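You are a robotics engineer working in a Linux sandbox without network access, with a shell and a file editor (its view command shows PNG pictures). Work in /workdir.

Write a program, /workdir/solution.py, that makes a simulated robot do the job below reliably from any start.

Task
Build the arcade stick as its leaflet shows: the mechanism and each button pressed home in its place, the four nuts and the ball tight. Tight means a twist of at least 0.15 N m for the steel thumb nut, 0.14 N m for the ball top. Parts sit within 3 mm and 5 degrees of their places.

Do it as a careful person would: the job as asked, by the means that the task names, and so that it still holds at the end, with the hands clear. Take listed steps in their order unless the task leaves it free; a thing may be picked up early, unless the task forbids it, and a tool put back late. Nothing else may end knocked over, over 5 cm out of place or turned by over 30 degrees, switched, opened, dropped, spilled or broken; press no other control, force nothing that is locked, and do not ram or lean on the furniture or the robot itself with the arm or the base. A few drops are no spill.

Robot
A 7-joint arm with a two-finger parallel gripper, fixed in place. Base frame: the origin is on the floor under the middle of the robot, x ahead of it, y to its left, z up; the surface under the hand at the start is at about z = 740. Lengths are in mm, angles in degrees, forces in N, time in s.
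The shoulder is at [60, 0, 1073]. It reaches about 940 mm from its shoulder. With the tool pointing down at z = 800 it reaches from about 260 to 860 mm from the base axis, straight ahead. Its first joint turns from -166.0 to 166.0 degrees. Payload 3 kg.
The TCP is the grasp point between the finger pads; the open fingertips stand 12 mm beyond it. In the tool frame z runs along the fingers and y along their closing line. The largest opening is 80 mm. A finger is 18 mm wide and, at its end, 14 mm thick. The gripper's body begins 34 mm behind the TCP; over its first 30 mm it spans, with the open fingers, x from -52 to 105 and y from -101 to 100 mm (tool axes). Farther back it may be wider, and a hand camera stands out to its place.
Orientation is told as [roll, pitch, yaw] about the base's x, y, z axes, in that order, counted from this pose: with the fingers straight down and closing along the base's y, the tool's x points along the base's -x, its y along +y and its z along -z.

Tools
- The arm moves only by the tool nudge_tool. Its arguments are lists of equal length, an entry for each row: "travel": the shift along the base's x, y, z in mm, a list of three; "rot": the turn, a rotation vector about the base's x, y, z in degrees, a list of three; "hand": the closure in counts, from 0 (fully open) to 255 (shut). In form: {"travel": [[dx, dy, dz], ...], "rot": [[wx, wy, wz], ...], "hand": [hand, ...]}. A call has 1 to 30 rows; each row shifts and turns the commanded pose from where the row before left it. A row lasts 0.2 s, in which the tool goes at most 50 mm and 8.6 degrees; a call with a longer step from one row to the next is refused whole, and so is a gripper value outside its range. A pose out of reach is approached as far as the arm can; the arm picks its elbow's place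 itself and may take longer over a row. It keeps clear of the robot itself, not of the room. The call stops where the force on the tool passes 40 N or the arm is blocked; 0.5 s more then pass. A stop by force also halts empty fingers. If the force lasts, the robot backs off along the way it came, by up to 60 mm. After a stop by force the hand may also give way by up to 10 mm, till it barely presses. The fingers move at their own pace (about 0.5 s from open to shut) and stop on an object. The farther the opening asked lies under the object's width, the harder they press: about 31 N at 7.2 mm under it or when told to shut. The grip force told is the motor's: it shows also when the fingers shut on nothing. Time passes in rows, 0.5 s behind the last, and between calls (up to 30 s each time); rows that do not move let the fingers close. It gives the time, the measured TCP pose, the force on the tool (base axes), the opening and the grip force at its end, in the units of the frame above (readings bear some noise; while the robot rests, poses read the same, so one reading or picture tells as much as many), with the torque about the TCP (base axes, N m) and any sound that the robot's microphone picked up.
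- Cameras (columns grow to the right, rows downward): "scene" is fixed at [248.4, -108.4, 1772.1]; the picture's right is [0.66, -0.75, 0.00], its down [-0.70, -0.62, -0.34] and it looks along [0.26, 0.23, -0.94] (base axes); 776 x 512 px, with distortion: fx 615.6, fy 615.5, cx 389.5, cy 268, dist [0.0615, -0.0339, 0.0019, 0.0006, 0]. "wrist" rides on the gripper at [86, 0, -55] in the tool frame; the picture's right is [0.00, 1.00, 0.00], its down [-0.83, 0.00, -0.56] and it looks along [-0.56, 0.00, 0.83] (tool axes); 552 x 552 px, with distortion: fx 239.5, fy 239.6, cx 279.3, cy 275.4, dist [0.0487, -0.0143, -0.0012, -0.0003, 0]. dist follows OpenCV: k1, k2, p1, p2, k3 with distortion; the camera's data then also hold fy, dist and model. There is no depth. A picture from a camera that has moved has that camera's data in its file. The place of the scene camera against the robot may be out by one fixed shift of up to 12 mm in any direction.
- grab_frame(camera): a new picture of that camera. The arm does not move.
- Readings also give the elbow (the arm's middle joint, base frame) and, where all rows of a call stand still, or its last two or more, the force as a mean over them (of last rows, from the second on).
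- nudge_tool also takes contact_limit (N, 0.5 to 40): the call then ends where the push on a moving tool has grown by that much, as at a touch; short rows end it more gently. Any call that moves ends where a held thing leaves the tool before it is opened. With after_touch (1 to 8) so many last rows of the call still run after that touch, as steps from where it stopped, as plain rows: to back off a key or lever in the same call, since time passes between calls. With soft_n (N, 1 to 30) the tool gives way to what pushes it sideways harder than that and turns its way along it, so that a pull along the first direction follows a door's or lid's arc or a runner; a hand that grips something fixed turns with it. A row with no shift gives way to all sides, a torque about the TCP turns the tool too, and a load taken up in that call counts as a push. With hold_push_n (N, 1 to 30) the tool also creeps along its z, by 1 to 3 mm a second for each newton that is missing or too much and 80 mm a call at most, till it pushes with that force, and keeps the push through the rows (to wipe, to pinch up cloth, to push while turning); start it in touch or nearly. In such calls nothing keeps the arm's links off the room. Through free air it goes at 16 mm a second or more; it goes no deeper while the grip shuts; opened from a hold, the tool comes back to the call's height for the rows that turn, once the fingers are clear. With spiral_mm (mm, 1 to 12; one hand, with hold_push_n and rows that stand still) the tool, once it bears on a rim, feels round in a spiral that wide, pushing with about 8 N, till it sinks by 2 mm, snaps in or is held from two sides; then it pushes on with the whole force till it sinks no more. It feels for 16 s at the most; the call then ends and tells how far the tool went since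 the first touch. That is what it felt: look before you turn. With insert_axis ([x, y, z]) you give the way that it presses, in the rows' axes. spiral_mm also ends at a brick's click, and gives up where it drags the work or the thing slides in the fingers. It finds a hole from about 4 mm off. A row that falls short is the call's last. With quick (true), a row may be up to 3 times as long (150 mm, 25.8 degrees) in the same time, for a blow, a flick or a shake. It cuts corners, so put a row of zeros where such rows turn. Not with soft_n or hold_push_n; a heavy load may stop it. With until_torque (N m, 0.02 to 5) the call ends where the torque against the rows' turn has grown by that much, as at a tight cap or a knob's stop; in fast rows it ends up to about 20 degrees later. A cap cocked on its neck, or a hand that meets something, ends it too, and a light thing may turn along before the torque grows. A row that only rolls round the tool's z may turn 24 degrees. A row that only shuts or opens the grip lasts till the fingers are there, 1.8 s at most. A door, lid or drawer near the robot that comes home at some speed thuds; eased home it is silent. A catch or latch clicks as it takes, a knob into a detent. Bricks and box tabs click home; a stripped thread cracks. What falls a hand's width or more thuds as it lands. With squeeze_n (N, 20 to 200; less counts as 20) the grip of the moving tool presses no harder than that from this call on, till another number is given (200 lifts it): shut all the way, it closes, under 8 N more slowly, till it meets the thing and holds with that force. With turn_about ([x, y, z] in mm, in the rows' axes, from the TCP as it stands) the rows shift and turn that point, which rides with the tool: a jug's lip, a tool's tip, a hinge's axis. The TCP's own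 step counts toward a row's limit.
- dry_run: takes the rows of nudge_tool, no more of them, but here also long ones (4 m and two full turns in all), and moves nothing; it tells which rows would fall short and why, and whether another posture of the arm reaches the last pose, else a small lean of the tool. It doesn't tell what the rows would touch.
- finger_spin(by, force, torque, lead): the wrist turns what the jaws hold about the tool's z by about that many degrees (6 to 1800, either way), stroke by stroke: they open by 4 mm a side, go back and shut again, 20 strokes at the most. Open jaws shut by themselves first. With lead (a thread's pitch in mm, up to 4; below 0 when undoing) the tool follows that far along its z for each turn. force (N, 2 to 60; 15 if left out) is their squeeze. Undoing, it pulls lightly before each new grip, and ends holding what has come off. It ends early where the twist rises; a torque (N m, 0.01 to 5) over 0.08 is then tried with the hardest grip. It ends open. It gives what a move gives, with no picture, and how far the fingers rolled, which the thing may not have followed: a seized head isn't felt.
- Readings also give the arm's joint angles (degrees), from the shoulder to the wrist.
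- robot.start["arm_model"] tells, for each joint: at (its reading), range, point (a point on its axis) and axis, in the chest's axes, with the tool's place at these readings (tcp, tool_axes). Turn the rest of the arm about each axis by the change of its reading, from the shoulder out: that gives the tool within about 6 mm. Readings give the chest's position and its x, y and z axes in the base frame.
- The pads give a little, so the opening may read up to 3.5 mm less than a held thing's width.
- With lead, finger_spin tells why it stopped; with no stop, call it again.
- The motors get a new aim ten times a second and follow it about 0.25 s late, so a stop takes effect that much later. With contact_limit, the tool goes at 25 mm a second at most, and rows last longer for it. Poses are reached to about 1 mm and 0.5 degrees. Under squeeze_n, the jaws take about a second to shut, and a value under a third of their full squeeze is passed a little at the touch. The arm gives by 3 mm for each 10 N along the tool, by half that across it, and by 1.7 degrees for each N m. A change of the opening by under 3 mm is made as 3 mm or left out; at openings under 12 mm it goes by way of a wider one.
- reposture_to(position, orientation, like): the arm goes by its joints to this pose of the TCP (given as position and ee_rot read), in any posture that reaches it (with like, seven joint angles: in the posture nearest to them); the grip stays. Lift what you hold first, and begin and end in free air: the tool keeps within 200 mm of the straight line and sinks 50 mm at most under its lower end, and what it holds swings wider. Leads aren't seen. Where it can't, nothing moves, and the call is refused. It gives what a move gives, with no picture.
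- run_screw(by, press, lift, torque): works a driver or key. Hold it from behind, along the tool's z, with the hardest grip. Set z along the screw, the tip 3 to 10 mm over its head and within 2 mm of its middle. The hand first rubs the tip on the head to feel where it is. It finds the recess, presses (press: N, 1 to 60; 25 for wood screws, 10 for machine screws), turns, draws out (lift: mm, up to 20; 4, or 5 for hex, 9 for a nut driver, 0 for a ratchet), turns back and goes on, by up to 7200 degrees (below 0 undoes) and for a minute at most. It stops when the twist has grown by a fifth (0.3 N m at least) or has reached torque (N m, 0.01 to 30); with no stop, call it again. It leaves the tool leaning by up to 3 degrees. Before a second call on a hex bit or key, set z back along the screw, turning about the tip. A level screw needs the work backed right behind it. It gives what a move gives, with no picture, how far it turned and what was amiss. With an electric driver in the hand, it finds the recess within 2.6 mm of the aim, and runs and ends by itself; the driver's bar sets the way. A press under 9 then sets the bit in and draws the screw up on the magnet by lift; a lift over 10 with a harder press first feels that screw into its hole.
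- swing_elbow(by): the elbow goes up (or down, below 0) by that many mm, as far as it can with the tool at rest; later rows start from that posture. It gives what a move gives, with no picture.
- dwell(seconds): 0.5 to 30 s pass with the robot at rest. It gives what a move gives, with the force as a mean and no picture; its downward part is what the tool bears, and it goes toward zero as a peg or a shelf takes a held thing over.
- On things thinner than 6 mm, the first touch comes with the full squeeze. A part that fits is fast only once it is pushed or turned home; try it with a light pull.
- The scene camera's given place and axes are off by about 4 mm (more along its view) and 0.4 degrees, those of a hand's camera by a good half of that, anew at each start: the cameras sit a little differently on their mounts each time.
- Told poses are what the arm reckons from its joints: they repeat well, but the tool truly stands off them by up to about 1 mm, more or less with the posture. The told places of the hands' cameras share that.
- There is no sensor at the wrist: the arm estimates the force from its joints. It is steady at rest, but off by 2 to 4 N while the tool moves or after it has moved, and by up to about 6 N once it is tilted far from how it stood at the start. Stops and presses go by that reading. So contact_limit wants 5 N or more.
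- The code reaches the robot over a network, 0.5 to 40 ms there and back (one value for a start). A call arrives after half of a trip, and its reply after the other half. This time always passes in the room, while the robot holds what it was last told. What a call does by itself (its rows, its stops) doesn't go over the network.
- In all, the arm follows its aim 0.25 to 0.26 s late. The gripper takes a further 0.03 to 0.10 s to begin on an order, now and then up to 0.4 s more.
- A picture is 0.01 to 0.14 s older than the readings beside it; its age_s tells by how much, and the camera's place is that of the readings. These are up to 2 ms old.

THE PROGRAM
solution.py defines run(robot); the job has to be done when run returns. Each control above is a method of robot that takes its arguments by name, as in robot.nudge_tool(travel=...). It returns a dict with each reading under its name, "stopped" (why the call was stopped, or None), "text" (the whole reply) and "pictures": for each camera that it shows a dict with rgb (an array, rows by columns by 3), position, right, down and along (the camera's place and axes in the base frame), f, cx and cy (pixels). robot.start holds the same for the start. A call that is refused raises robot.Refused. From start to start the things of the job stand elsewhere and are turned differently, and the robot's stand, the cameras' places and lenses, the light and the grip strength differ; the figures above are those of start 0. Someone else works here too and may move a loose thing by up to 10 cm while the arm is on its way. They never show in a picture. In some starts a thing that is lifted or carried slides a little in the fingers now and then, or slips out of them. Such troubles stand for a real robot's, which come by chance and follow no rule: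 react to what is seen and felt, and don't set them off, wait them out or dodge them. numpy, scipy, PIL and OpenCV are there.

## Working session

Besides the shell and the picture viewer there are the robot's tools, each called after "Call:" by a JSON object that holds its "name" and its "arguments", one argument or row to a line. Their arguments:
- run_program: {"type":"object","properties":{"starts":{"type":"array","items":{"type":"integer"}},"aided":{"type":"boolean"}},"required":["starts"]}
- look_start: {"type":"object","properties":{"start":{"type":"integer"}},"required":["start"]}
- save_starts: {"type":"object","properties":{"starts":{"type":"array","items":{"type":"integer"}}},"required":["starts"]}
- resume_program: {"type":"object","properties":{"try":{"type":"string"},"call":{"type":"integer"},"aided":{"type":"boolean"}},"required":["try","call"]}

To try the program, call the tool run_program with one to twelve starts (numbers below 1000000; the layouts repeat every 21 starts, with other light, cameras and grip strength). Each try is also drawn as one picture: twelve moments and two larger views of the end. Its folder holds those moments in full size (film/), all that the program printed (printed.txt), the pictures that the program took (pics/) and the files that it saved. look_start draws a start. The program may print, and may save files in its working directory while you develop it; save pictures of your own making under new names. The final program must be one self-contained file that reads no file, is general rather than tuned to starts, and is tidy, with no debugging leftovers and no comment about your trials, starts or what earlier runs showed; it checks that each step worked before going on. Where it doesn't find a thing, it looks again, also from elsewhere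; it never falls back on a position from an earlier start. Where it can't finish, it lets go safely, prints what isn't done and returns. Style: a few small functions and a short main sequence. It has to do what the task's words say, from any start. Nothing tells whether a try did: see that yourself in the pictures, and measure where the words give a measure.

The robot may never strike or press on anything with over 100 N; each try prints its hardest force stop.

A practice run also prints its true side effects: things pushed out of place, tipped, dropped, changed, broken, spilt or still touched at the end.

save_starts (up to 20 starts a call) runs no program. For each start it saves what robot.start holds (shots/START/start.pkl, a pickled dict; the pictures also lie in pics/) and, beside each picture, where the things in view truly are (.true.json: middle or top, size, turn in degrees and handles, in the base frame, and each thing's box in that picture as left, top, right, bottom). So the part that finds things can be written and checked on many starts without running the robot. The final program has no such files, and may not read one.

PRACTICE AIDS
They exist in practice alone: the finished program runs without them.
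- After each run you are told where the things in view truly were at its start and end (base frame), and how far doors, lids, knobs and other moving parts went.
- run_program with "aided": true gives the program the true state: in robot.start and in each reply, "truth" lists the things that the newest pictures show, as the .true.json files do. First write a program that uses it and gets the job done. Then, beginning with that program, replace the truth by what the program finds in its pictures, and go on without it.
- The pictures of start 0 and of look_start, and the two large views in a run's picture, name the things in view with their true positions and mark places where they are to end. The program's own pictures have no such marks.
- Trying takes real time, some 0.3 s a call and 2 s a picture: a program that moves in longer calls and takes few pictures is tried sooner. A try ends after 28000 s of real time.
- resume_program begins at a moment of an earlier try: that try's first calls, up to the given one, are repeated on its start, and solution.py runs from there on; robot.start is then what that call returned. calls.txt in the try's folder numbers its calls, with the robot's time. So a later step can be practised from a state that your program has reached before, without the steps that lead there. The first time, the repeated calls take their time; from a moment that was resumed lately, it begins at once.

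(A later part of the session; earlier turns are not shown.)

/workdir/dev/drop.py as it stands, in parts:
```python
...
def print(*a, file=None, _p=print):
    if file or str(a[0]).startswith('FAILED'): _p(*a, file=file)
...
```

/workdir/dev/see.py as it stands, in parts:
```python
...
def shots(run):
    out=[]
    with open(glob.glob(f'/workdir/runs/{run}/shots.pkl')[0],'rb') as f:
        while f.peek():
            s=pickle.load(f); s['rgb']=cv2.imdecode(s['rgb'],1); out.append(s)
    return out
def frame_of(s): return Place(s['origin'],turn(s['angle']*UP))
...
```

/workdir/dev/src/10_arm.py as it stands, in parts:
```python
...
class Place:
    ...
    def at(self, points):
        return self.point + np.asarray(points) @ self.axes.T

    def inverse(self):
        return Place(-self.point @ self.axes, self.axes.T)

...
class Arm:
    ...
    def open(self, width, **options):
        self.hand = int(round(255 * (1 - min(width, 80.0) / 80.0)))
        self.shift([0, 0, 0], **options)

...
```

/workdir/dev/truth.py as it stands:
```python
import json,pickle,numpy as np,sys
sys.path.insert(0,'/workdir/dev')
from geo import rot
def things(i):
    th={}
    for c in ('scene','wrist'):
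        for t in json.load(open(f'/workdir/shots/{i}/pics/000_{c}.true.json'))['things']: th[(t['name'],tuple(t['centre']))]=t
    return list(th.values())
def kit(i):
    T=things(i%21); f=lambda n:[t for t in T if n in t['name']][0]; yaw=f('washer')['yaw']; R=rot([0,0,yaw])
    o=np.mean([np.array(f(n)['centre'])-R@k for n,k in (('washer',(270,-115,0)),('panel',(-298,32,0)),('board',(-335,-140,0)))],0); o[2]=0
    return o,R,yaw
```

```bash
cd /workdir; cat dev/src/80_job.py dev/src/99_dev.py dev/t.py dev/drop.py dev/why.sh dev/build.sh dev/rec.py
```

```text
def over_seat(bench, step):
    """Brings the held part over its seat, true to how it sits in the fingers; gives the tool's pose at the seat."""
    held, arm, blocks, options = bench.held, bench.arm, bench.obstacles(), []
    for angle in range(0, 360, 180 if held.part.yaws else 15) if held.part is not PANEL else [0]:
        seat = step.seat @ Place([0, 0, 0], turn(angle * UP))
        pose = arm.unwound(tool_pose(seat @ held.place.inverse()))
        room = min(15, gaps(tool_place(pose).at(HAND), blocks).min())
        if bench.reaches(pose):
            options.append((0.05 * abs(pose[5] - arm.easy_yaw(pose)) + 12 * bench.mishaps_near(pose) - room, seat, pose))
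    if not options:
        raise OutOfReach(f"the seat of the {held.part.name} is out of reach")
    _, seat, pose = min(options, key=lambda option: option[0])
    bench.travel(raised(pose_for(held, seat, pose), step.lead))
    if has_slid(bench) and held.part.waist:
        raise Failed(f"the {held.part.name} has slid in the fingers")
    pose = pose_for(bench.held, seat, arm.pose)
    arm.settle(raised(pose, step.lead), 0.3)
    return pose


def push(arm, force, **options):
    arm.rows(np.zeros((8, 3)), np.zeros((8, 3)), hold_push_n=force, **options)
    log('   push', arm.pose[:3], arm.reply['contact_force'], extra(arm))


def put_in(bench, step):
    """Lowers the held part into its seat, feeling round for the way in if it lands on something, and lets go."""
    arm, pose = bench.arm, over_seat(bench, step)
    # The ball must be well on its thread, and to back off from there would draw the mechanism out of its clips.
    touch, margin = (30, 1.7) if step.part is BALL else (6, 0)
    for spiral, short in ((2, step.short - margin), (4, step.short), (None, step.short)):
        height = lower(bench, pose, 3.5 - step.short, touch)
        log('   lowered', round(height, 1), arm.pose[:2] - pose[:2], arm.reply['contact_force'], arm.reply['stopped'] is not None)
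        if height < short:
            bench.placed = [Thing(step.part, Place(height * UP) @ step.seat)]
            release(bench)
            return
        if spiral:
            push(arm, 9, spiral_mm=spiral)
    bench.shunned.append(pose)
    raise Failed(f"the {step.part.name} did not go into its seat")


def press_home(bench, step):
    """Presses on the part's top with the shut fingers, till it is heard and felt to be home."""
    arm, home = bench.arm, step.seat.at([0, 0, step.part.height + 12])
    arm.shut()
    yaw = arm.pose[5] if np.linalg.norm((arm.pose[:3] - home)[:2]) < 10 else arm.easy_yaw(home)
    bench.travel(bench.free_above(pose_at(home, yaw), 5))
    arm.clip = None
    arm.shift((home[2] - 3 - arm.pose[2]) * UP, step=2.0, contact_limit=6)
    for force in (22, 30):
        if arm.clip != "snap":
            push(arm, force, soft_n=2)
    height = arm.pose[2] - home[2]
    arm.shift(24 * UP, step=6.0)
    if abs(height) > (2.5 if arm.clip == "snap" else 0.9):
        raise Failed(f"the {step.part.name} did not go home")


def get_round(bench, step, rise):
    """Brings the open fingers round the part at its seat; gives the point at which they hold it once it is home."""
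    arm, part = bench.arm, step.part
    point = np.r_[bench.placed[0].place.point[:2], step.seat.at(part.grip)[2]]
    yaw = arm.pose[5] if np.linalg.norm((arm.pose[:3] - point)[:2]) < 10 else arm.easy_yaw(point)
    poise(bench, pose_at(point + rise * UP, yaw), part.width + part.spare)
    close_in(bench, pose_at(point + rise * UP, yaw))
    return point


def wring(arm, part, point, squeeze, push_down):
    """Turns the part on till the pads slip on it; gives the twist that it bore. A push adds to the pads' hold."""
    middle = arm.easy_yaw(point)
    arm.settle(pose_at(point + push_down / 2 * UP, np.clip(arm.pose[5], middle - 120, middle + 140)))
    if not -5 < arm.shut(squeeze) - part.width < 2:
        raise Failed(f"the {part.name} is not on its thread")
    arm.shift(-push_down * UP, step=2.0)
    arm.rows(np.zeros((24, 3)), [-UP] * 24)
    borne = arm.reply["moment"][2]
    arm.shift(push_down * UP)
    arm.open(part.width + part.spare, squeeze_n=200)
    log('   wring', borne, arm.reply["moment"][2], '=', round(borne - arm.reply["moment"][2], 2), arm.pose[:3])
    return borne - arm.reply["moment"][2]


def screw_tight(bench, step, squeeze=200, push_down=7, strokes=4, twist=0.065):
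    """Runs the part down its thread till the twist rises, and then wrings it with all that the grip will carry.
    The readings of the twist are rough, so their mean has to tell that the part holds; more clearly, if no rise was felt."""
    arm, part, point = bench.arm, step.part, get_round(bench, step, 3)
    for spell in range(6):
        arm.settle(pose_at(point + 3 * UP, arm.pose[5]))
        risen = arm.note(bench.robot.finger_spin(by=1800, force=15, torque=0.15, lead=1.0))["stopped"]
        log('   spin', arm.pose[:3], extra(arm), arm.reply['finger_force'])
        arm.open(part.width + part.spare, squeeze_n=200)
        if (risen or spell) and np.mean([wring(arm, part, point, squeeze, push_down) for _ in range(strokes)]) > twist * (1 if risen else 1.8):
            arm.shift((part.height - part.grip[2] + 22) * UP, step=6.0)
            return
    raise Failed(f"the {part.name} did not get tight")


def unscrew(bench, step):
    """Undoes the part and lifts it off its thread."""
    arm, part, point = bench.arm, step.part, get_round(bench, step, 1)
    for stroke in range(6):
        arm.open(part.width + part.spare)
        arm.move(pose_at(point + (1 + 0.72 * stroke) * UP, arm.easy_yaw(point) - 130))
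        arm.shut()
        arm.rows([0.06 * UP] * 12, [22 * UP] * 12)
    bench.held, bench.placed = Thing(part, tool_place(pose_at(part.grip, 0)).inverse()), []
    if not arm.shift(16 * UP, step=2.0, contact_limit=6):
        bench.placed = [release(bench)]


def fasten_ball(bench, step):
    """Screws the ball tight. If that levers the mechanism out of its clips, the ball has to come off again."""
    if bench.arm.clip != "pop":
        screw_tight(bench, step, squeeze=20, push_down=0, strokes=1, twist=0.19)
    if bench.arm.clip == "pop":
        unscrew(bench, step)
        raise Failed("the mechanism came out of its clips")


# lead: the height over its seat from which a part is lowered; short: how far over it the fingers may let go;
# mark: the shape and place of something on the case, by which to take aim first.
Step = namedtuple("Step", "part seat lead short fasten mark", defaults=[None, None])
MECHANISM_SEAT, PANEL_SEAT = Place([*STICK, FLOOR - 0.8], turn(90 * UP)), Place([0, 0, RIM])
STEPS = [Step(MECHANISM, MECHANISM_SEAT, 24, 3.2, press_home),
         Step(BOARD, Place([48, 0, 24.5]), 20, 2.2),
         Step(PANEL, PANEL_SEAT, 50, 2.2),
         *[Step(NUT, Place([x, y, TOP]), 18, 7.5, screw_tight, (STUD, Place([x, y, TOP]))) for x, y in STUDS],
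         *[Step(BUTTONS[colour], Place([x, y, TOP - 25]), 36, 15.5, press_home, None if i % 3 else (ARTWORK, PANEL_SEAT))
           for i, (colour, x, y) in enumerate(BUTTON_HOLES)],
         Step(SLEEVE, Place([*STICK, 55]), 58, 2.2, None, (ARTWORK, PANEL_SEAT)),
         Step(WASHER, Place([*STICK, TOP]), 46, 7.5),
         Step(BALL, Place([*STICK, 96.5]), 18, 6.5, fasten_ball)]


def at_seat(bench, step, skew=0):
    """The part as it shows at its seat, or None."""
    part, seat = step.part, step.seat
    shape = part.shape if PANEL in bench.wanted else part.shape.above(TOP - seat.point[2])
    views = bench.look_round(seat.at(part.middle), 70 + part.radius / 2 + part.height / 2, skew=skew)
    fits = [fit(shape, views, Place(rise * UP) @ seat, (2, 2, 3, 3, 3, 3)) for rise in np.arange(0, step.short + 6, 4)]
    place, match, _ = max(fits, key=lambda result: result[1] - 0.005 * (result[0].point - seat.point)[2])
    log('  at seat', round(match, 2), place.point - seat.point, round(place.tilt, 1), round(wrap(place.yaw - seat.yaw), 1))
    return Thing(part, place) if match > (0.75 if part is NUT else 0.55) else None     # a bare stud is much like a nut


def sits(thing, step, rise=3.0):
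    """Whether the thing stands straight in its seat, or no more than so far over it. The case may have crept a little."""
    if thing is None:
        return False
    offset = thing.place.at(step.part.middle) - step.seat.at(step.part.middle)
    return np.linalg.norm(offset[:2]) < 7 and offset[2] < rise and thing.place.tilt < 5


def note_astray(bench, part, points):
    bench.astray += [(part, np.r_[point[:2], bench.ground(point)[0] + part.middle[2] + 8]) for point in points]


def free_hand(bench):
    """Backs off, and sets down what the hand still holds."""
    arm = bench.arm
    if not still_held(bench):
        if bench.held:
            way = stations(bench.taken_at[:3], arm.pose[:3], 50)
            note_astray(bench, bench.held.part, [(Place(point - arm.pose[:3]) @ tool_place(arm.pose) @ bench.held.place).point
                                                 for point in way[-4:]])
        bench.held = None
        arm.open(arm.width + 6, squeeze_n=200)
    if not arm.shift(25 * UP, step=4.0, contact_limit=15) and bench.held:
        bench.placed = [release(bench)]
    if bench.held:
        set_down(bench)


def recover(bench, step):
    """After a mishap: frees the hand, and finds out where the part has got to."""
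    free_hand(bench)
    if bench.placed:
        thing = at_seat(bench, step, skew=45)
        bench.placed = [thing] if sits(thing, step, step.short + 3 if step.fasten else 3) else []
        bench.loose += [thing] if thing and not bench.placed else []
        note_astray(bench, step.part, [] if bench.placed else [step.seat.point])
    if not bench.placed and len(bench.loose) < len(bench.wanted):
        take_stock(bench)


def build_in(bench, step):
    """Fetches a part, puts it in and fastens it; tries again till it is felt and seen to be home."""
    for attempt in range(7):
        try:
            if attempt:
                recover(bench, step)
            if not bench.placed:
                if bench.arm.clip == "pop" and MECHANISM not in bench.wanted:
                    press_home(bench, STEPS[0])
                if step.mark:
                    follow_case(bench, *step.mark)
                fetch(bench, step.part)
                put_in(bench, step)
            if step.fasten:
                step.fasten(bench, step)
            if sits(at_seat(bench, step), step):
                bench.built, bench.placed, bench.astray = bench.built + [Thing(step.part, step.seat)], [], []
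                return bench.wanted.remove(step.part)
            log('  NOT HOME')
        except (Failed, bench.robot.Refused) as trouble:
            log('  TROUBLE', trouble, bench.arm.pose, extra(bench.arm), bench.arm.width)
            print(f"Trouble with the {step.part.name}: {trouble}.")
    raise Failed(f"the {step.part.name} could not be built in")


def run(robot):
    bench = Bench(robot)
    try:
        glimpse_kit(bench)
        measure_kit(bench)
        take_stock(bench)
        for step in STEPS:
            build_in(bench, step)
    except (Failed, robot.Refused) as trouble:
        print(f"Stopped: {trouble}. Not done: {', '.join(part.name for part in bench.wanted)}.")
    else:
        print("The arcade stick is built.")
    with suppress(Failed, robot.Refused):
        free_hand(bench)


FOUND = []
np.set_printoptions(precision=1, suppress=True, linewidth=170)
def show(p): return f'{p.point} T{p.tilt:.1f} az{bearing(p.axes[:,2]):.0f} yaw{p.yaw:.1f}'
def extra(a):
    return ' | '.join(l[:70] for l in a.reply['text'].split('\n') if l.split(':')[0] not in ('t','position','ee_rot','contact_force','moment','width','finger_force','joint angles','elbow','chest position','chest axes','stops so far') and not l.startswith('joints allow') and 'mean' not in l)
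def log(*a):
    with open('log.txt', 'a') as f: print(*a, file=f)
def note_held(bench, what, match, old, new):
    part, truth = bench.held.part, ''
    if getattr(bench.robot, 'truth', None):
        want = (bench.arm.table @ tool_place(bench.arm.pose) @ bench.held.place).at([0, 0, part.height / 2])
        t = min(bench.robot.truth, key=lambda t: np.linalg.norm(t['centre'] - want))
        if np.linalg.norm(t['centre'] - want) < 25:
            truth = f"true {(t['centre'] - want) @ bench.arm.frame @ tool_axes(bench.arm.pose)} T{t['tilt']}/{(tool_place(bench.arm.pose) @ bench.held.place).tilt:.0f}"
    log('   ' + what, round(match, 2), new.at(part.middle) - old.at(part.middle), np.degrees(Rotation.from_matrix(new.axes @ old.axes.T).as_rotvec()), 'w', bench.arm.width, truth)
def run(robot):
    import time, traceback
    robot = Recorder(robot); bench = robot.bench = Bench(robot); t0 = time.time(); k = -1
    try:
        robot.tag = 'kit'; glimpse_kit(bench); measure_kit(bench)
        log('kit', bench.arm.origin, round(bench.arm.angle, 2), np.round(bench.mount, 2).tolist())
        robot.tag = 'survey'; take_stock(bench)
        for k, step in enumerate(STEPS[:LAST]):
            log('step', k, step.part.name, 'call', robot.n, 't', bench.arm.reply['t'], 'wall', time.strftime('%H:%M:%S'), 'cpu', round(time.process_time())); robot.tag = f'{k}'
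            build_in(bench, step)
        log('DONE', robot.n, bench.arm.reply['t'], bench.arm.clip)
    except Exception as e:
        log('FAILED', traceback.format_exc(), bench.arm.pose, extra(bench.arm)); print('FAILED', k, e)
    with suppress(Failed, robot.Refused): free_hand(bench)
LAST = 18


class Dropper(Recorder):
    """dev only: lets the held part go at some row of the first carry after a lift"""
    def __init__(self, robot):
        super().__init__(robot); self.quota, self.chance, self.seen = 0, 1.0, None
        self.rng = np.random.default_rng(int(abs(sum(robot.start['position'])) * 10) + SEED)
    def nudge_tool(self, **k):
        call, b = Recorder.__getattr__(self, 'nudge_tool'), self.bench
        if b.held and self.quota and len(k) == 3 and len(k['travel']) >= 4 and self.seen is not b.taken_at:
            self.seen = b.taken_at
            if self.rng.random() < self.chance:
                self.quota -= 1; n = len(k['travel']); row = int(self.rng.integers(1, min(n, 9)))
                hand = int(255 * (1 - min(80, b.arm.width + 25) / 80)); m = min(n, row + 3)
                call(travel=k['travel'][:m], rot=k['rot'][:m], hand=[255] * row + [hand] * (m - row))
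                r = dict(call(travel=[[0, 0, 0]], rot=[[0, 0, 0]], hand=[255])); r['stopped'] = 'the held thing left the tool (forced)'
                log('   FORCED DROP row', row, 'of', n); return r
        return call(**k)
def run(robot):
    import time, traceback
    robot = Dropper(robot); bench = robot.bench = Bench(robot); k = -1
    try:
        robot.tag = 'kit'; glimpse_kit(bench); measure_kit(bench)
        log('kit', bench.arm.origin, round(bench.arm.angle, 2), np.round(bench.mount, 2).tolist())
        robot.tag = 'survey'; take_stock(bench)
        for k, robot.quota, robot.chance in PLAN:
            step = STEPS[k]
            if step.part is BALL:
                off = 1.3 * heading(robot.rng.uniform(0, 360)); log('ball offset', off); step = step._replace(seat=Place(off) @ step.seat)
            log('step', k, step.part.name, 'call', robot.n, 't', bench.arm.reply['t'], 'wall', time.strftime('%H:%M:%S'), 'cpu', round(time.process_time())); robot.tag = f'{k}'
            try: build_in(bench, step)
            except Failed as e:
                log('FAILED step', k, e); print('FAILED', k, e)
                if k < 3: break
                with suppress(Failed): free_hand(bench)
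                bench.placed, bench.astray = [], []
        log('DONE', robot.n, bench.arm.reply['t'], bench.arm.clip)
    except Exception as e:
        log('FAILED', traceback.format_exc(), bench.arm.pose, extra(bench.arm)); print('FAILED', k, e)
def print(*a, file=None, _p=print):
    if file or str(a[0]).startswith('FAILED'): _p(*a, file=file)
SEED = 1
PLAN = [(0, 1, 0.6), (1, 1, 1), (2, 1, 1), (3, 1, 1), (7, 1, 1), (13, 1, 1), (15, 1, 1), (16, 1, 1), (17, 0, 1)]
#!/bin/bash
# usage: why.sh RUN  -> troubles of all starts of a run
cd /workdir; for d in runs/$1_start*; do echo "== $d $(grep '^step' $d/log.txt | tail -1 | cut -c1-80)"; grep -E '^step|TROUBLE|NOT HOME|missing \[.+\]|pop|crack|thud' $d/log.txt | awk '/^step/{s=$2;next}{print s": "$0}' | cut -c1-${2:-130} | awk '{k=$0; gsub(/[-0-9. ]+/,"",k); if(k!=p)print; p=k}' | head -${3:-12}; done
#!/bin/bash
# usage: build.sh [test file]  (a test file overrides run)
cd /workdir; cat dev/src/*.py > solution.py; for f in "$@"; do cat $f >> solution.py; done; python3 -m py_compile solution.py


import pickle
class Recorder:
    """dev only: keeps every wrist picture with the state in which it was taken"""
    def __init__(self, robot):
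        self._robot, self.start, self.Refused, self.tag, self.n, self.bench, self.truth = robot, robot.start, robot.Refused, '', 0, None, None
    def __getattr__(self, name):
        call = getattr(self._robot, name)
        def run(**k):
            r = call(**k); self.n += 1
            if r.get('truth'): self.truth = r['truth']
            if self.bench and 'position' in r:
                a = self.bench.arm; opts = {n: v for n, v in k.items() if n not in ('travel', 'rot', 'hand', 'like', 'position', 'orientation')}
                with open('calls.log', 'a') as f: print(self.n, r['t'], name[:5], len(k.get('travel', [])), opts or '', (np.array(r['position']) - a.origin) @ a.frame, r['ee_rot'], 'w', r['width'], 'F', np.array(r['contact_force']) @ a.frame, 'M', r['moment'], (r['stopped'] or '')[:90], file=f)
            if 'heard:' in r.get('text', ''): log('   ~', name, re.findall(r'heard:.*', r['text']))
            if name == 'grab_frame' and k['camera'] == 'wrist' and self.bench:
                a = self.bench.arm; pic = dict(r['pictures']['wrist'])
                pic['rgb'] = cv2.imencode('.png', pic['rgb'])[1]
                pic.update(tag=self.tag, call=self.n, pose=a.pose, width=a.width, origin=a.origin, angle=a.angle, truth=r.get('truth'), mount=self.bench.mount)
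                B = self.bench; pic['held'] = B.held and (B.held.part.name, B.held.place.point, B.held.place.axes); pic['loose'] = [(t.part.name, t.place.point, t.place.axes) for t in B.loose]
                with open('shots.pkl', 'ab') as f: pickle.dump(pic, f)
            return r
        return run
```

```bash
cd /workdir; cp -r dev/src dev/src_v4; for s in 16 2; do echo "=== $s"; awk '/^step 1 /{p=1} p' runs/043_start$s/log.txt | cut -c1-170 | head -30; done
```

```text
=== 16
step 1 encoder board call 147 t 305.9 wall 03:22:07 cpu 135
  examine encoder board 0.84 0.84 2 [-335.8 -138.1   23.6] T0.5 az-88 yaw-0.2 [-0.4  1.   0.5]
  take encoder board [-335.8 -138.    23. ] T0.0 az-88 yaw-0.2 (array([-335.8, -138. ,   39.5,    0. ,   -0. ,   89.8]), 28, -101)
   poised 0.65 1
   ~ nudge_tool ['heard: thud']
   FORCED DROP row 8 of 16
  TROUBLE a move was stopped: the held thing left the tool (forced) [-108.3  -55.5  132.1    0.2    0.1   89.7]  0.0
stock 17 missing []
  examine encoder board 0.84 0.84 2 [-197.7  -87.3   11.5] T0.2 az81 yaw179.2 [ 0.1  0.6 -0.5]
  take encoder board [-197.7  -87.3   10.7] T0.0 az81 yaw179.4 None
  TROUBLE there is no way to take the encoder board upright [-197.7  -87.9   97.1    0.2   -0.1   27.9]  5.9
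  examine encoder board 0.84 0.84 2 [-197.7  -87.1   11.6] T0.4 az102 yaw179.7 [0.  0.2 0.9]
  take encoder board [-197.7  -86.9   10.7] T0.0 az102 yaw179.8 None
  TROUBLE there is no way to take the encoder board upright [-197.5  -87.2   95.8    0.    -0.1  207.9]  12.0
  examine encoder board 0.84 0.84 2 [-197.7  -87.    11.7] T0.1 az44 yaw179.4 [-0.1 -0.1  1. ]
  take encoder board [-197.8  -87.    10.7] T0.0 az44 yaw179.6 None
  TROUBLE there is no way to take the encoder board upright [-198.   -86.7   96.5    0.1   -0.1   28. ]  17.9
  examine encoder board 0.84 0.84 2 [-197.8  -87.1   11.7] T0.2 az-44 yaw179.2 [ 0.  -0.1  1. ]
  take encoder board [-197.8  -87.1   10.7] T0.0 az-44 yaw179.3 None
  TROUBLE there is no way to take the encoder board upright [-197.7  -86.8   95.7   -0.1   -0.1  207.8]  24.1
  examine encoder board 0.85 0.85 2 [-198.   -87.    11.6] T0.2 az90 yaw-0.2 [-0.2  0.1  0.9]
  take encoder board [-198.   -86.9   10.7] T0.0 az90 yaw-0.2 None
  TROUBLE there is no way to take the encoder board upright [-198.   -87.3   95.6    0.     0.1   27.8]  30.0
  examine encoder board 0.83 0.83 2 [-197.9  -87.3   11.7] T0.2 az-136 yaw179.4 [ 0.1 -0.3  1. ]
  take encoder board [-197.9  -87.3   10.7] T0.0 az-136 yaw179.6 None
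  TROUBLE there is no way to take the encoder board upright [-197.5  -86.8   95.7    0.     0.   208. ]  36.1
FAILED step 1 the encoder board could not be built in
DONE 214 445.8 snap
=== 2
step 1 encoder board call 131 t 257.7 wall 03:22:15 cpu 139
  examine encoder board 0.81 0.81 2 [-335.  -139.9   25.1] T0.7 az78 yaw0.2 [-0.6  1.   1. ]
  take encoder board [-335.  -139.9   23. ] T0.0 az78 yaw0.3 (array([-335. , -139.9,   39.5,   -0. ,   -0. ,  -89.7]), 28, -101)
   poised 0.53 1
   ~ nudge_tool ['heard: thud']
   FORCED DROP row 8 of 16
  TROUBLE a move was stopped: the held thing left the tool (forced) [-108.1  -57.3  133.     0.    -0.1  250.8]  0.0
stock 17 missing []
  examine encoder board 0.81 0.81 2 [-201.   -91.6   12.6] T0.4 az-36 yaw171.4 [ 0.1 -0.3  0.9]
  take encoder board [-201.   -91.7   10.7] T0.0 az-36 yaw171.4 None
  TROUBLE there is no way to take the encoder board upright [-201.2  -91.    96.3   -0.1    0.1  218. ]  6.0
  examine encoder board 0.81 0.81 2 [-201.4  -91.8   12.9] T0.6 az11 yaw171.5 [-0.4 -0.1  2.2]
  take encoder board [-201.4  -91.8   10.7] T0.0 az11 yaw171.5 None
  TROUBLE there is no way to take the encoder board upright [-200.9  -91.5   95.8    0.    -0.3   37.9]  12.0
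  examine encoder board 0.81 0.81 2 [-201.1  -91.5   12.6] T0.3 az-119 yaw171.0 [0.3 0.3 1.9]
  take encoder board [-201.1  -91.5   10.7] T0.0 az-119 yaw171.1 None
  TROUBLE there is no way to take the encoder board upright [-202.   -92.1   96.7   -0.1    0.1  218. ]  18.0
  examine encoder board 0.8 0.8 2 [-201.1  -91.7   12.5] T0.6 az40 yaw171.3 [ 0.1 -0.2  1.8]
  take encoder board [-201.2  -91.8   10.7] T0.0 az40 yaw171.3 None
  TROUBLE there is no way to take the encoder board upright [-201.3  -91.4   95.8    0.     0.    37.9]  24.0
  examine encoder board 0.82 0.82 2 [-200.9  -91.4   12.3] T0.3 az66 yaw171.1 [0.2 0.4 1.6]
  take encoder board [-201.   -91.4   10.7] T0.0 az66 yaw171.1 None
  TROUBLE there is no way to take the encoder board upright [-201.4  -91.8   96.1    0.1    0.1  217.9]  30.0
  examine encoder board 0.81 0.81 2 [-201.5  -91.8   12.6] T0.4 az20 yaw171.6 [-0.5 -0.4  1.9]
  take encoder board [-201.5  -91.8   10.7] T0.0 az20 yaw171.3 None
  TROUBLE there is no way to take the encoder board upright [-200.9  -91.1   96.4   -0.1   -0.2   37.9]  36.0
FAILED step 1 the encoder board could not be built in
DONE 198 397.8 snap
```

```bash
cd /workdir; cat dev/see.py dev/data.py dev/state.py dev/ed.py dev/survey.py; ls runs/043_start12 runs/043_start12/film | head -40
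```

```text
"""offline helpers on top of the built sources"""
import glob,pickle,sys,time
sys.path.insert(0,'/workdir/dev')
for _f in sorted(glob.glob('/workdir/dev/src/*.py')): exec(compile(open(_f).read(),_f,'exec'))
from mont import mont
import truth as TR
np.set_printoptions(precision=2,suppress=True,linewidth=170)
def load(run): return pickle.load(open(glob.glob(f'/workdir/runs/{run}*/shots.pkl')[0],'rb'))
KIT0=Place([585,170,740],turn([0,0,-90]))
def kitframe(i):
    o,R,yaw=TR.kit(i); return Place([o[0],o[1],740],R)
NOM=Place([86,0,-55],np.array([[0,1,0],[-.8266,0,-.5628],[-.5628,0,.8266]]).T)
def view(pic,frame=KIT0,mount=np.zeros(6)):
    if 'pose' in pic:
        tool=frame.inverse()@Place(pic['origin'],turn(pic['angle']*UP))@tool_place(pic['pose'])
    else:
        tool=View(pic,frame).camera@NOM.inverse()
    v=View(pic,frame,mount,(tool,pic.get('width',80))); v.tool=tool; v.rgb=pic['rgb']; return v
def draw(shape,v,place,z=4,pad=12,size=None,faces=False):
    e=shape.edges_from(v.eye(place),400); uv=v.project(place.at(e[:,:3])); ok=v.free[v.cells(uv)]>0
    g=uv[(uv>0).all(1)&(uv<v.size).all(1)]
    if not len(g): return v.rgb[::2,::2].copy()
    c=(g.min(0)+g.max(0))/2; h=(g.max(0)-g.min(0)).max()/2+pad
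    if size: z=size/(2*h)
    M=np.array([[z,0,z*(h-c[0])],[0,z,z*(h-c[1])]]); im=cv2.warpAffine(v.rgb,M,(int(2*h*z+.5),)*2,flags=cv2.INTER_CUBIC)
    for p,o in zip(uv,ok): cv2.circle(im,tuple(np.round(((p-c+h)*z)*16).astype(int)),16,(255,0,255) if o else (0,255,255),-1,cv2.LINE_AA,4)
    return im
def show(p): return f'{p.point} tilt {p.tilt:.1f} az {bearing(p.axes[:,2]):.0f} yaw {p.yaw:.2f}'
def shots(run):
    out=[]
    with open(glob.glob(f'/workdir/runs/{run}/shots.pkl')[0],'rb') as f:
        while f.peek():
            s=pickle.load(f); s['rgb']=cv2.imdecode(s['rgb'],1); out.append(s)
    return out
def frame_of(s): return Place(s['origin'],turn(s['angle']*UP))
def vw(s,frame=None,mount=None): return view(s,frame or frame_of(s),s['mount'] if mount is None else mount)
class Fake:
    def __init__(s,i): s.start=pickle.load(open(f'/workdir/shots/{i}/start.pkl','rb'))
def bench_at(i):
    b=Bench(Fake(i)); k=kitframe(i); b.arm.origin,b.arm.angle=k.point,k.yaw; return b
"""takes(run): for each grip: part, place, the shots that belong to it (exec after see.py)"""
P={s.part.name:s.part for s in STEPS}
def takes(run):
    S=shots(run); out=[]
    for i,s in enumerate(S):
        if s['held'] and not S[i-1]['held']:
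            part=P[s['held'][0]]; c=[Place(p,a) for n,p,a in S[i-1]['loose'] if n==part.name]
            place=min(c,key=lambda p:np.linalg.norm(p.point-s['pose'][:3])); n=4 if part is BALL else 2
            j=i+1
            while j<len(S) and S[j]['held']: j+=1
            out.append(dict(run=run,part=part,place=place,exam=S[i-1-n:i-1],poised=S[i-1],taken=s,held=S[i+1:j],after=S[j:j+2]))
    return out
def runs(n): return [d.split('/')[-1]+'/..' [:0] for d in sorted(glob.glob(f'/workdir/runs/{n}_start*'))]
def true_of(s,point):
    f=frame_of(s); T=[(np.linalg.norm(f.inverse().at(t['centre'])-point),t) for t in s['truth'] or []]
    d,t=min(T,key=lambda x:x[0]) if T else (99,None)
    return (f.inverse().at(t['centre']),t['tilt']) if d<15 else None
def crop(s,p,h=22,size=300):
    v=vw(s); c=v.project(np.array(p,float)); r=h*v.focus[0]/abs((np.array(p)-v.camera.point)@v.camera.axes[:,2]); z=size/(2*r)
    return cv2.warpAffine(s['rgb'],np.array([[z,0,z*(r-c[0])],[0,z,z*(r-c[1])]]),(size,size),flags=cv2.INTER_CUBIC)
def closest(run,name,n=4,cond=lambda t:True):
    out=[]
    for i,s in enumerate(shots(run)):
        if s['tag']=='kit': continue
        for t in s['truth'] or []:
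            if name in t['name'] and cond(t):
                p=frame_of(s).inverse().at(t['centre']); v=vw(s)
                if v.free[v.cells(v.project(p))] or s['held']: out.append((np.linalg.norm(v.camera.point-p),i,s,p,t))
    return sorted(out,key=lambda x:x[0])[:n]
"""bench_of(run, index): the bench as it was at a shot (exec after see.py, data.py)"""
def bench_of(run, index=-1, S=None):
    S = S or shots(run); s = S[index]; i = int(run.split('start')[1]) % 21
    b = Bench(Fake(i)); b.arm.origin, b.arm.angle = s['origin'], s['angle']; b.mount = s['mount']
    k = int(s['tag']) if s['tag'].isdigit() else 0
    b.built = [Thing(st.part, st.seat) for st in STEPS[:k]]; b.wanted = [st.part for st in STEPS[k:]]
    b.loose = [Thing(P[n], Place(p, a)) for n, p, a in s['loose']]
    b.held = s['held'] and Thing(P[s['held'][0]], Place(*s['held'][1:]))
    return b
def log(*a): print(*a)
def sub(f, a, b):
    f='/workdir/dev/src/'+f; s=open(f).read(); assert s.count(a)==1, (f,a,s.count(a)); open(f,'w').write(s.replace(a,b))
def between(f, a, b, new):
    f='/workdir/dev/src/'+f; s=open(f).read(); i=s.index(a); j=s.index(b,i+1) if b else len(s); open(f,'w').write(s[:i]+new+s[j:])
"""survey regression: python3 dev/survey.py run..."""
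exec(open('/workdir/dev/see.py').read()); exec(open('/workdir/dev/data.py').read()); exec(open('/workdir/dev/state.py').read())
def log(*a): pass
for run in sys.argv[1:]:
    S=shots(run); idx=[i for i,s in enumerate(S) if s['tag']=='survey'][:6]; t0=time.time()
    b=bench_of(run,idx[0],S); b.loose=[]; measure_leaflet(b,[vw(s,frame_of(S[idx[0]]),S[idx[0]]['mount']) for s in S[idx[0]-4:idx[0]]],Place([0,0,0]))
    V=[vw(S[i]) for i in idx]; FOUND.clear(); things=stock_in(b,V,False); f=frame_of(S[idx[0]]); T={}
    for s in S[:idx[-1]+1]:
        for t in s['truth'] or []: T[tuple(np.round(np.array(t['centre'][:2])/6))]=t
    T=list(T.values()); bad=[]; M={id(t):m for t,m in FOUND}
    for t in things:
        c=t.place.at([0,0,t.part.height/2]); d,tt=min(((np.linalg.norm(f.inverse().at(x['centre'])-c),x) for x in T),key=lambda x:x[0])
        if t.part is not BUTTONS["white"] and (d>9 or tt['name'].split()[-1]!=t.part.name.split()[-1] or abs(tt['tilt']-t.place.tilt)>25 and t.part is not BALL): bad.append((t.part.name,round(M[id(t)],2),tt['name'],round(d),tt['tilt'],round(t.place.tilt)))
    false=[(m,t.part.name[:3]+str(t.place.point.astype(int))) for t,m in FOUND if not any(overlap(t,o) for o in things)]
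    print(run,len(things),'low',[(round(m,2),n[:7]) for m,n in sorted((M[id(t)],t.part.name) for t in things)[:2]],'sleeve',[round(M[id(t)],2) for t in things if t.part is SLEEVE],'false',[(round(m,2),n) for m,n in sorted(false)[-2:]],bad,round(time.time()-t0),flush=True)
runs/043_start12:
calls.log
calls.txt
film
film.png
log.txt
pics
printed.txt
shots.pkl
solution.py

runs/043_start12/film:
00_0s.png
01_12s.png
02_38s.png
03_87s.png
04_109s.png
05_143s.png
06_202s.png
07_253s.png
08_300s.png
09_377s.png
10_495s.png
11_557s.png
```

```bash
cd /workdir; for s in 12 8 9 14 15; do echo "=== $s"; awk '/^step 2 /{p=1} p' runs/043_start$s/log.txt | cut -c1-170 | head -14; done
```

```text
=== 12
step 2 control panel call 195 t 404.6 wall 03:35:54 cpu 287
  examine control panel 0.86 0.86 2 [-298.    32.1   35.7] T0.0 az26 yaw-0.0 [ 0.2 -0.   0.7]
  take control panel [-298.    32.1   35. ] T0.0 az26 yaw-0.0 (array([-292. ,  -35.6,   41. ,    0. ,   -0. ,  180. ]), 62, -106)
   poised 0.66 1
   FORCED DROP row 6 of 11
  TROUBLE a move was stopped: the held thing left the tool (forced) [-82.  -57.6 120.4  -0.1  -0.2 180.2]  0.0
stock 16 missing []
  examine control panel 0.89 0.89 2 [-167.4   14.5   63.8] T22.7 az-179 yaw0.8 [-0.1 -0.3 -0.2]
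  take control panel [-167.4   14.5   63.3] T22.7 az-179 yaw0.8 None
  TROUBLE there is no way to take the control panel upright [-167.9   14.5  214.6    0.     0.   200.2]  6.1
  examine control panel 0.89 0.89 2 [-167.6   14.6   64. ] T22.7 az-179 yaw0.9 [-0.1  0.1  0.7]
  take control panel [-167.6   14.6   63.1] T22.7 az-179 yaw0.9 None
  TROUBLE there is no way to take the control panel upright [-168.7   14.1  214.1    0.    -0.3   20.2]  12.2
  examine control panel 0.87 0.87 2 [-167.2   14.8   63.4] T22.3 az-179 yaw0.5 [0.4 0.2 0.3]
=== 8
step 2 control panel call 202 t 424.8 wall 03:33:24 cpu 237
  examine control panel 0.84 0.84 2 [-298.2   31.1   35.6] T0.1 az-165 yaw-0.1 [-0.3 -0.1  0.2]
  take control panel [-298.2   31.1   35. ] T0.0 az-165 yaw-0.1 (array([-292.3,  -36.6,   41. ,   -0. ,    0. ,  179.9]), 62, -106)
   poised 0.66 1
   FORCED DROP row 4 of 11
  TROUBLE a move was stopped: the held thing left the tool (forced) [-123.6  -53.7  118.6    0.1   -0.3  180.2]  0.0
stock 16 missing []
  examine control panel 0.83 0.83 2 [-226.5   25.6   45.6] T14.7 az-180 yaw-0.1 [-0.  -0.1 -0.3]
  take control panel [-226.5   25.6   45.2] T14.7 az-180 yaw-0.1 None
  TROUBLE there is no way to take the control panel upright [-226.4   25.7  196.7    0.2    0.2  211.4]  5.9
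  examine control panel 0.83 0.83 2 [-226.7   25.8   45.7] T14.7 az-180 yaw-0.0 [-0.2  0.2  0.5]
  take control panel [-226.7   25.8   45.2] T14.7 az-180 yaw-0.0 None
  TROUBLE there is no way to take the control panel upright [-227.1   25.8  196.4    0.1   -0.2   31.2]  12.1
  examine control panel 0.83 0.83 2 [-226.6   25.5   45.2] T14.7 az-180 yaw0.0 [ 0.2 -0.3 -0. ]
=== 9
step 2 control panel call 191 t 393.3 wall 03:36:33 cpu 304
  examine control panel 0.84 0.84 2 [-297.9   33.2   35.5] T0.2 az51 yaw0.0 [ 0.4 -0.2  0.4]
  take control panel [-297.9   33.2   35. ] T0.0 az51 yaw0.0 (array([-291.9,  -34.5,   41. ,    0. ,   -0. , -180. ]), 62, -106)
   poised 0.7 1
   FORCED DROP row 6 of 11
  TROUBLE a move was stopped: the held thing left the tool (forced) [-46.  -62.2 118.8  -0.1  -0.3 180. ]  0.0
stock 15 missing ['yellow button']
stock2 15 missing ['yellow button']
  examine thumb nut 1.02 1.02 2 [-113.2 -115.6   11. ] T0.8 az-136 yaw-0.0 [-0.  -0.   0.3]
  take thumb nut [-113.3 -115.7   10.7] T0.0 az-136 yaw0.0 (array([-113.3, -115.7,   27.3,   -0. ,  -24. ,   90. ]), 32, -4)
   poised 0.5 1
   set down 0 [-119.9 -139.9   27.4    0.   -23.9   75. ]
   held 0.33  0.61 [-5.1 -0.2  8.6] [  0.1 -18.1  -0. ] w 19.2 true [ 0.2 -0.4 -0.7] T0/0
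   touch -0.2
=== 14
step 2 control panel call 196 t 396.3 wall 03:33:53 cpu 247
  examine control panel 0.86 0.86 2 [-297.8   30.8   35.2] T0.2 az52 yaw-0.0 [-0.1  0.2  0.5]
  take control panel [-297.8   30.8   35. ] T0.0 az52 yaw-0.0 (array([-291.9,  -36.9,   41. ,    0. ,   -0. ,  180. ]), 62, -106)
   poised 0.74 1
   FORCED DROP row 6 of 11
  TROUBLE a move was stopped: the held thing left the tool (forced) [-45.7 -62.2 119.2  -0.1  -0.1 180. ]  0.0
stock 16 missing []
  examine control panel 0.85 0.85 2 [-155.8   17.4   57.5] T18.3 az173 yaw1.3 [-0.1  0.4  0.2]
  take control panel [-155.8   17.4   55.6] T18.3 az173 yaw1.3 None
  TROUBLE there is no way to take the control panel upright [-156.2   16.8  207.9    0.     0.2  201.8]  6.1
  examine control panel 0.86 0.86 2 [-155.8   17.4   57.3] T18.2 az173 yaw1.3 [0.1 0.  1.7]
  take control panel [-155.8   17.4   55.4] T18.2 az173 yaw1.3 None
  TROUBLE there is no way to take the control panel upright [-156.6   17.5  206.2    0.    -0.3   21.8]  12.0
  examine control panel 0.85 0.85 2 [-155.7   17.6   57.3] T18.2 az173 yaw1.3 [0.1 0.2 2. ]
=== 15
step 2 control panel call 157 t 310.6 wall 03:22:57 cpu 152
  examine control panel 0.87 0.87 2 [-297.6   33.    35.4] T0.2 az94 yaw-0.0 [0.4 0.1 0.3]
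  take control panel [-297.6   33.    35. ] T0.0 az94 yaw-0.0 (array([-291.6,  -34.7,   41. ,    0. ,    0. ,  180. ]), 62, -106)
   poised 0.78 1
   FORCED DROP row 6 of 13
  TROUBLE a move was stopped: the held thing left the tool (forced) [-123.8  -54.3  127.7   -0.1   -0.3  180.1]  0.0
stock 16 missing []
  examine control panel 0.87 0.87 2 [-232.6   25.7   44.4] T14.0 az-180 yaw0.2 [ 0.4 -0.2  0.1]
  take control panel [-232.6   25.7   43.7] T14.0 az-180 yaw0.2 None
  TROUBLE there is no way to take the control panel upright [-233.9   26.1  195.7    0.     0.2  216.6]  5.9
  examine control panel 0.87 0.87 2 [-232.9   25.6   44.6] T14.1 az-180 yaw0.2 [-0.3 -0.1  0.9]
  take control panel [-232.9   25.6   43.8] T14.1 az-180 yaw0.2 None
  TROUBLE there is no way to take the control panel upright [-233.4   25.4  194.1    0.     0.    36.6]  12.0
  examine control panel 0.87 0.87 2 [-232.8   25.6   44.6] T14.1 az-180 yaw0.2 [0.1 0.  0.7]
```

```bash
cd /workdir; cat dev/mont.py; cat > /tmp/a.py <<'E'
exec(open('/workdir/dev/see.py').read()); exec(open('/workdir/dev/data.py').read())
ims=[]
for s in (12,8,9,14,15,16):
    S=shots(f'043_start{s}'); i=next(i for i,x in enumerate(S) if x['tag']==('2' if s!=16 else '1') and x['held'] is None and any(y['held'] for y in S[max(0,i-3):i] if y['tag']==x['tag'])) if 0 else None
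    tag='2' if s!=16 else '1'
    idx=[i for i,x in enumerate(S) if x['tag']==tag]
    print(s,len(idx),[ (t['name'],np.round(frame_of(S[-1]).inverse().at(t['centre'])),t['tilt']) for t in S[-1]['truth'] if 'panel' in t['name']])
    ims.append(S[idx[5]]['rgb'])
cv2.imwrite('/tmp/v.png',np.vstack([np.hstack(ims[:3]),np.hstack(ims[3:])])[:,:,::-1])
E
python3 /tmp/a.py
```

```text
import sys, pickle, numpy as np, cv2
def mont(ims, cols, out, size=None, labels=None):
    if size: ims=[cv2.resize(i,(size,int(size*i.shape[0]/i.shape[1])),interpolation=cv2.INTER_CUBIC if size>i.shape[1] else cv2.INTER_AREA) for i in ims]
    h=max(i.shape[0] for i in ims); w=max(i.shape[1] for i in ims); rows=-(-len(ims)//cols)
    W=np.zeros((rows*h,cols*w,3),np.uint8)
    for k,i in enumerate(ims):
        i=np.ascontiguousarray(i).copy()
        if labels: cv2.putText(i,str(labels[k]),(3,14),0,0.5,(255,0,255),1,cv2.LINE_AA)
        W[(k//cols)*h:(k//cols)*h+i.shape[0],(k%cols)*w:(k%cols)*w+i.shape[1]]=i
    cv2.imwrite(out,W[...,::-1])
if __name__=='__main__':
    S=pickle.load(open(sys.argv[1]+'/shots.pkl','rb')); idx=[int(i) for i in sys.argv[2].split(',')]
    mont([S[i]['rgb'] for i in idx], int(sys.argv[3]), '/tmp/v.png', int(sys.argv[4]) if len(sys.argv)>4 else None, [f"{i} {S[i].get('tag','')}" for i in idx])
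12 21 [('control panel', array([-168.,   14.,   65.]), 23)]
8 21 [('control panel', array([-227.,   25.,   47.]), 14)]
9 316 [('control panel', array([-156.,   18.,   59.]), 18)]
14 21 [('control panel', array([-156.,   18.,   59.]), 18)]
15 21 [('control panel', array([-234.,   26.,   46.]), 14)]
16 21 [('control panel', array([-299.,   34.,   37.]), 0)]
```

View /tmp/v.png

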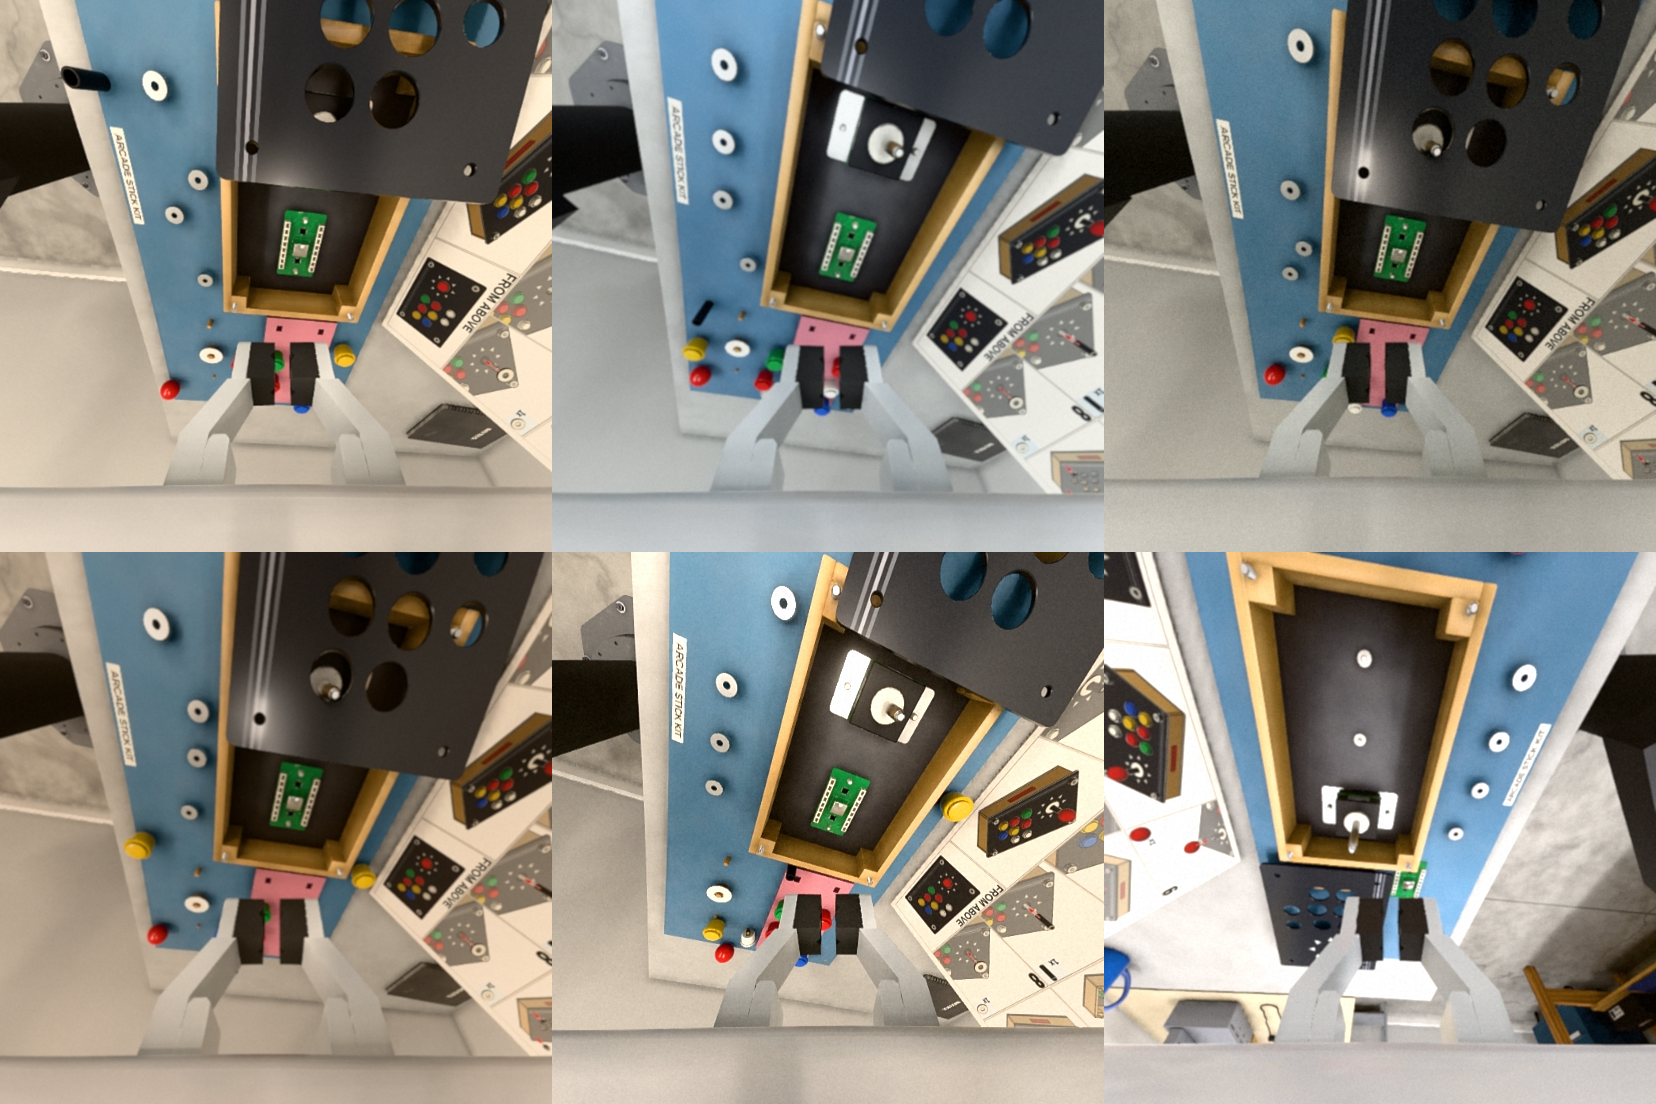

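```bash
cd /workdir; awk '/^step 15 /{p=1} p' runs/043_start5/log.txt | cut -c1-210 | head -60
```

```text
step 15 shaft sleeve call 568 t 1278.4 wall 04:08:47 cpu 775
  follow 0.87 [0.  0.  0.6] -0.01
  examine shaft sleeve 0.97 0.97 2 [453.5  -2.4   0.4] T0.2 az-104 yaw0.6 [-0.7 -0.7  0.8]
  take shaft sleeve [453.4  -2.5   0. ] T0.0 az76 yaw0.9 (array([453.4,  -2.5,  38. ,   0. ,   0. , 105. ]), 25, -106)
   poised 0.96 1
   ~ nudge_tool ['heard: thud']
   FORCED DROP row 4 of 19
  TROUBLE a move was stopped: the held thing left the tool (forced) [398.3  -2.3 149.5  -0.3   0.2 109.7]  0.0
stock 11 missing ['white button']
stock2 12 missing []
  follow 0.86 [-0.1  0.1  0.6] 0.09
  TROUBLE a move was stopped: stopped in row 5: the force on the tool passed its limit at 40 N (the readings are from after the stop); the commanded pose is now the measured one [562.5  35.4  66.2  -1.   -0.9  
  follow 0.87 [ 0.1 -0.1  0.5] -0.02
  TROUBLE a move was stopped: stopped in row 5: the force on the tool passed its limit at 40 N (the readings are from after the stop); the commanded pose is now the measured one [571.9  36.8 178.1  -1.5   3.2 1
  follow 0.87 [0.1 0.1 0.7] -0.02
  TROUBLE a move was stopped: stopped in row 4: the force on the tool passed its limit at 40 N (the readings are from after the stop); the commanded pose is now the measured one [568.9  32.7  67.8  -0.5  -0.5  
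  follow 0.87 [-0.1 -0.   0.5] 0.03
  TROUBLE a move was stopped: stopped in row 4: the force on the tool passed its limit at 40 N (the readings are from after the stop); the commanded pose is now the measured one [573.5  36.5 203.2  -2.4   2.8 1
  follow 0.88 [ 0.1 -0.   0.6] 0.02
  TROUBLE a move was stopped: stopped in row 4: the force on the tool passed its limit at 40 N (the readings are from after the stop); the commanded pose is now the measured one [569.   32.8  67.9  -0.3  -0.9  
  follow 0.87 [-0.1 -0.1  0.6] -0.08
  TROUBLE a move was stopped: stopped in row 4: the force on the tool passed its limit at 40 N (the readings are from after the stop); the commanded pose is now the measured one [574.4  36.8 205.4  -2.5   3.5 1
FAILED step 15 the shaft sleeve could not be built in
step 16 dust washer call 711 t 1608.6 wall 04:20:02 cpu 1008
  examine dust washer 1.01 1.01 2 [ 269.3 -115.6   24. ] T0.4 az-112 yaw0.0 [ 0.1 -0.1 -0.5]
  take dust washer [ 269.3 -115.6   23. ] T0.0 az-112 yaw0.0 (array([ 269.3, -115.6,   32. ,   -0. ,   -0. ,  105. ]), 50, -105)
   poised 0.88 1
   ~ nudge_tool ['heard: thud']
   FORCED DROP row 5 of 14
  TROUBLE a move was stopped: the held thing left the tool (forced) [138.8 -73.1 122.7   0.2   0.2 122.4]  0.0
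   stray 15
stock 11 missing ['white button']
stock2 12 missing []
  examine dust washer 1.0 1.0 2 [ 234.7 -104.2   12.1] T0.7 az-172 yaw0.0 [-0.4 -0.3  0.7]
  take dust washer [ 234.7 -104.2   10.7] T0.0 az-172 yaw0.0 (array([ 234.7, -104.2,   22.7,   -0. ,    0. ,  165. ]), 50, -104)
   poised 0.87 1
   held 0.65  0.83 [-1.6  0.5 -1.7] [-0.3 -2.2 -0. ] w 36.3 true [ 0.  -0.3 -1.5] T1/0
   lowered 3.0 [-0.2  0.1] [0.1, 1.2, 0.5] False
  at seat 0.88 [-0.3  0.1  1.3] 0.3 0.0
ball offset [ 1.1 -0.7  0. ]
step 17 ball top call 809 t 1831.7 wall 04:25:03 cpu 1195
  examine ball top 0.89 0.89 4 [ 434.3 -153.3   11.4] T0.1 az-147 yaw0.1 [-0.5 -0.   0.7]
   ball votes 0.6 0.7
  take ball top [ 434.3 -153.3   10.7] T0.0 az0 yaw0.0 (array([ 434.3, -153.3,   29.2,    0. ,    0. ,  105. ]), 47, -106)
   poised 0.9 1
   held 0.93  0.94 [-0.7  0.7 -1. ] [-0.  -0.5 -0. ] w 32.7 true [-0.2 -0.3 -0.5] T0/0
   ~ nudge_tool ['heard: pop']
   lowered 4.0 [-0.8  0.5] [-1.8, 0.5, 3.1] False
   ~ nudge_tool ['heard: snap']
   spin [-70.1  -4.3 116.6] fingers rolled: 1070.0 | strokes: 7 0.0
   spin [-70.3  -4.4 116.9] fingers rolled: 312.0 | strokes: 4 | stopped: the twist at the wrist rose to the torque asked for 0.0
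   ~ nudge_tool ['heard: pop']
   ~ nudge_tool ['heard: snap']
   wring 0.66 0.06 = 0.6 [-69.   -4.5 114.2]
  at seat 0.94 [-1.3  0.2  2.2] 0.1 0.1
DONE 871 2016.4 snap
```

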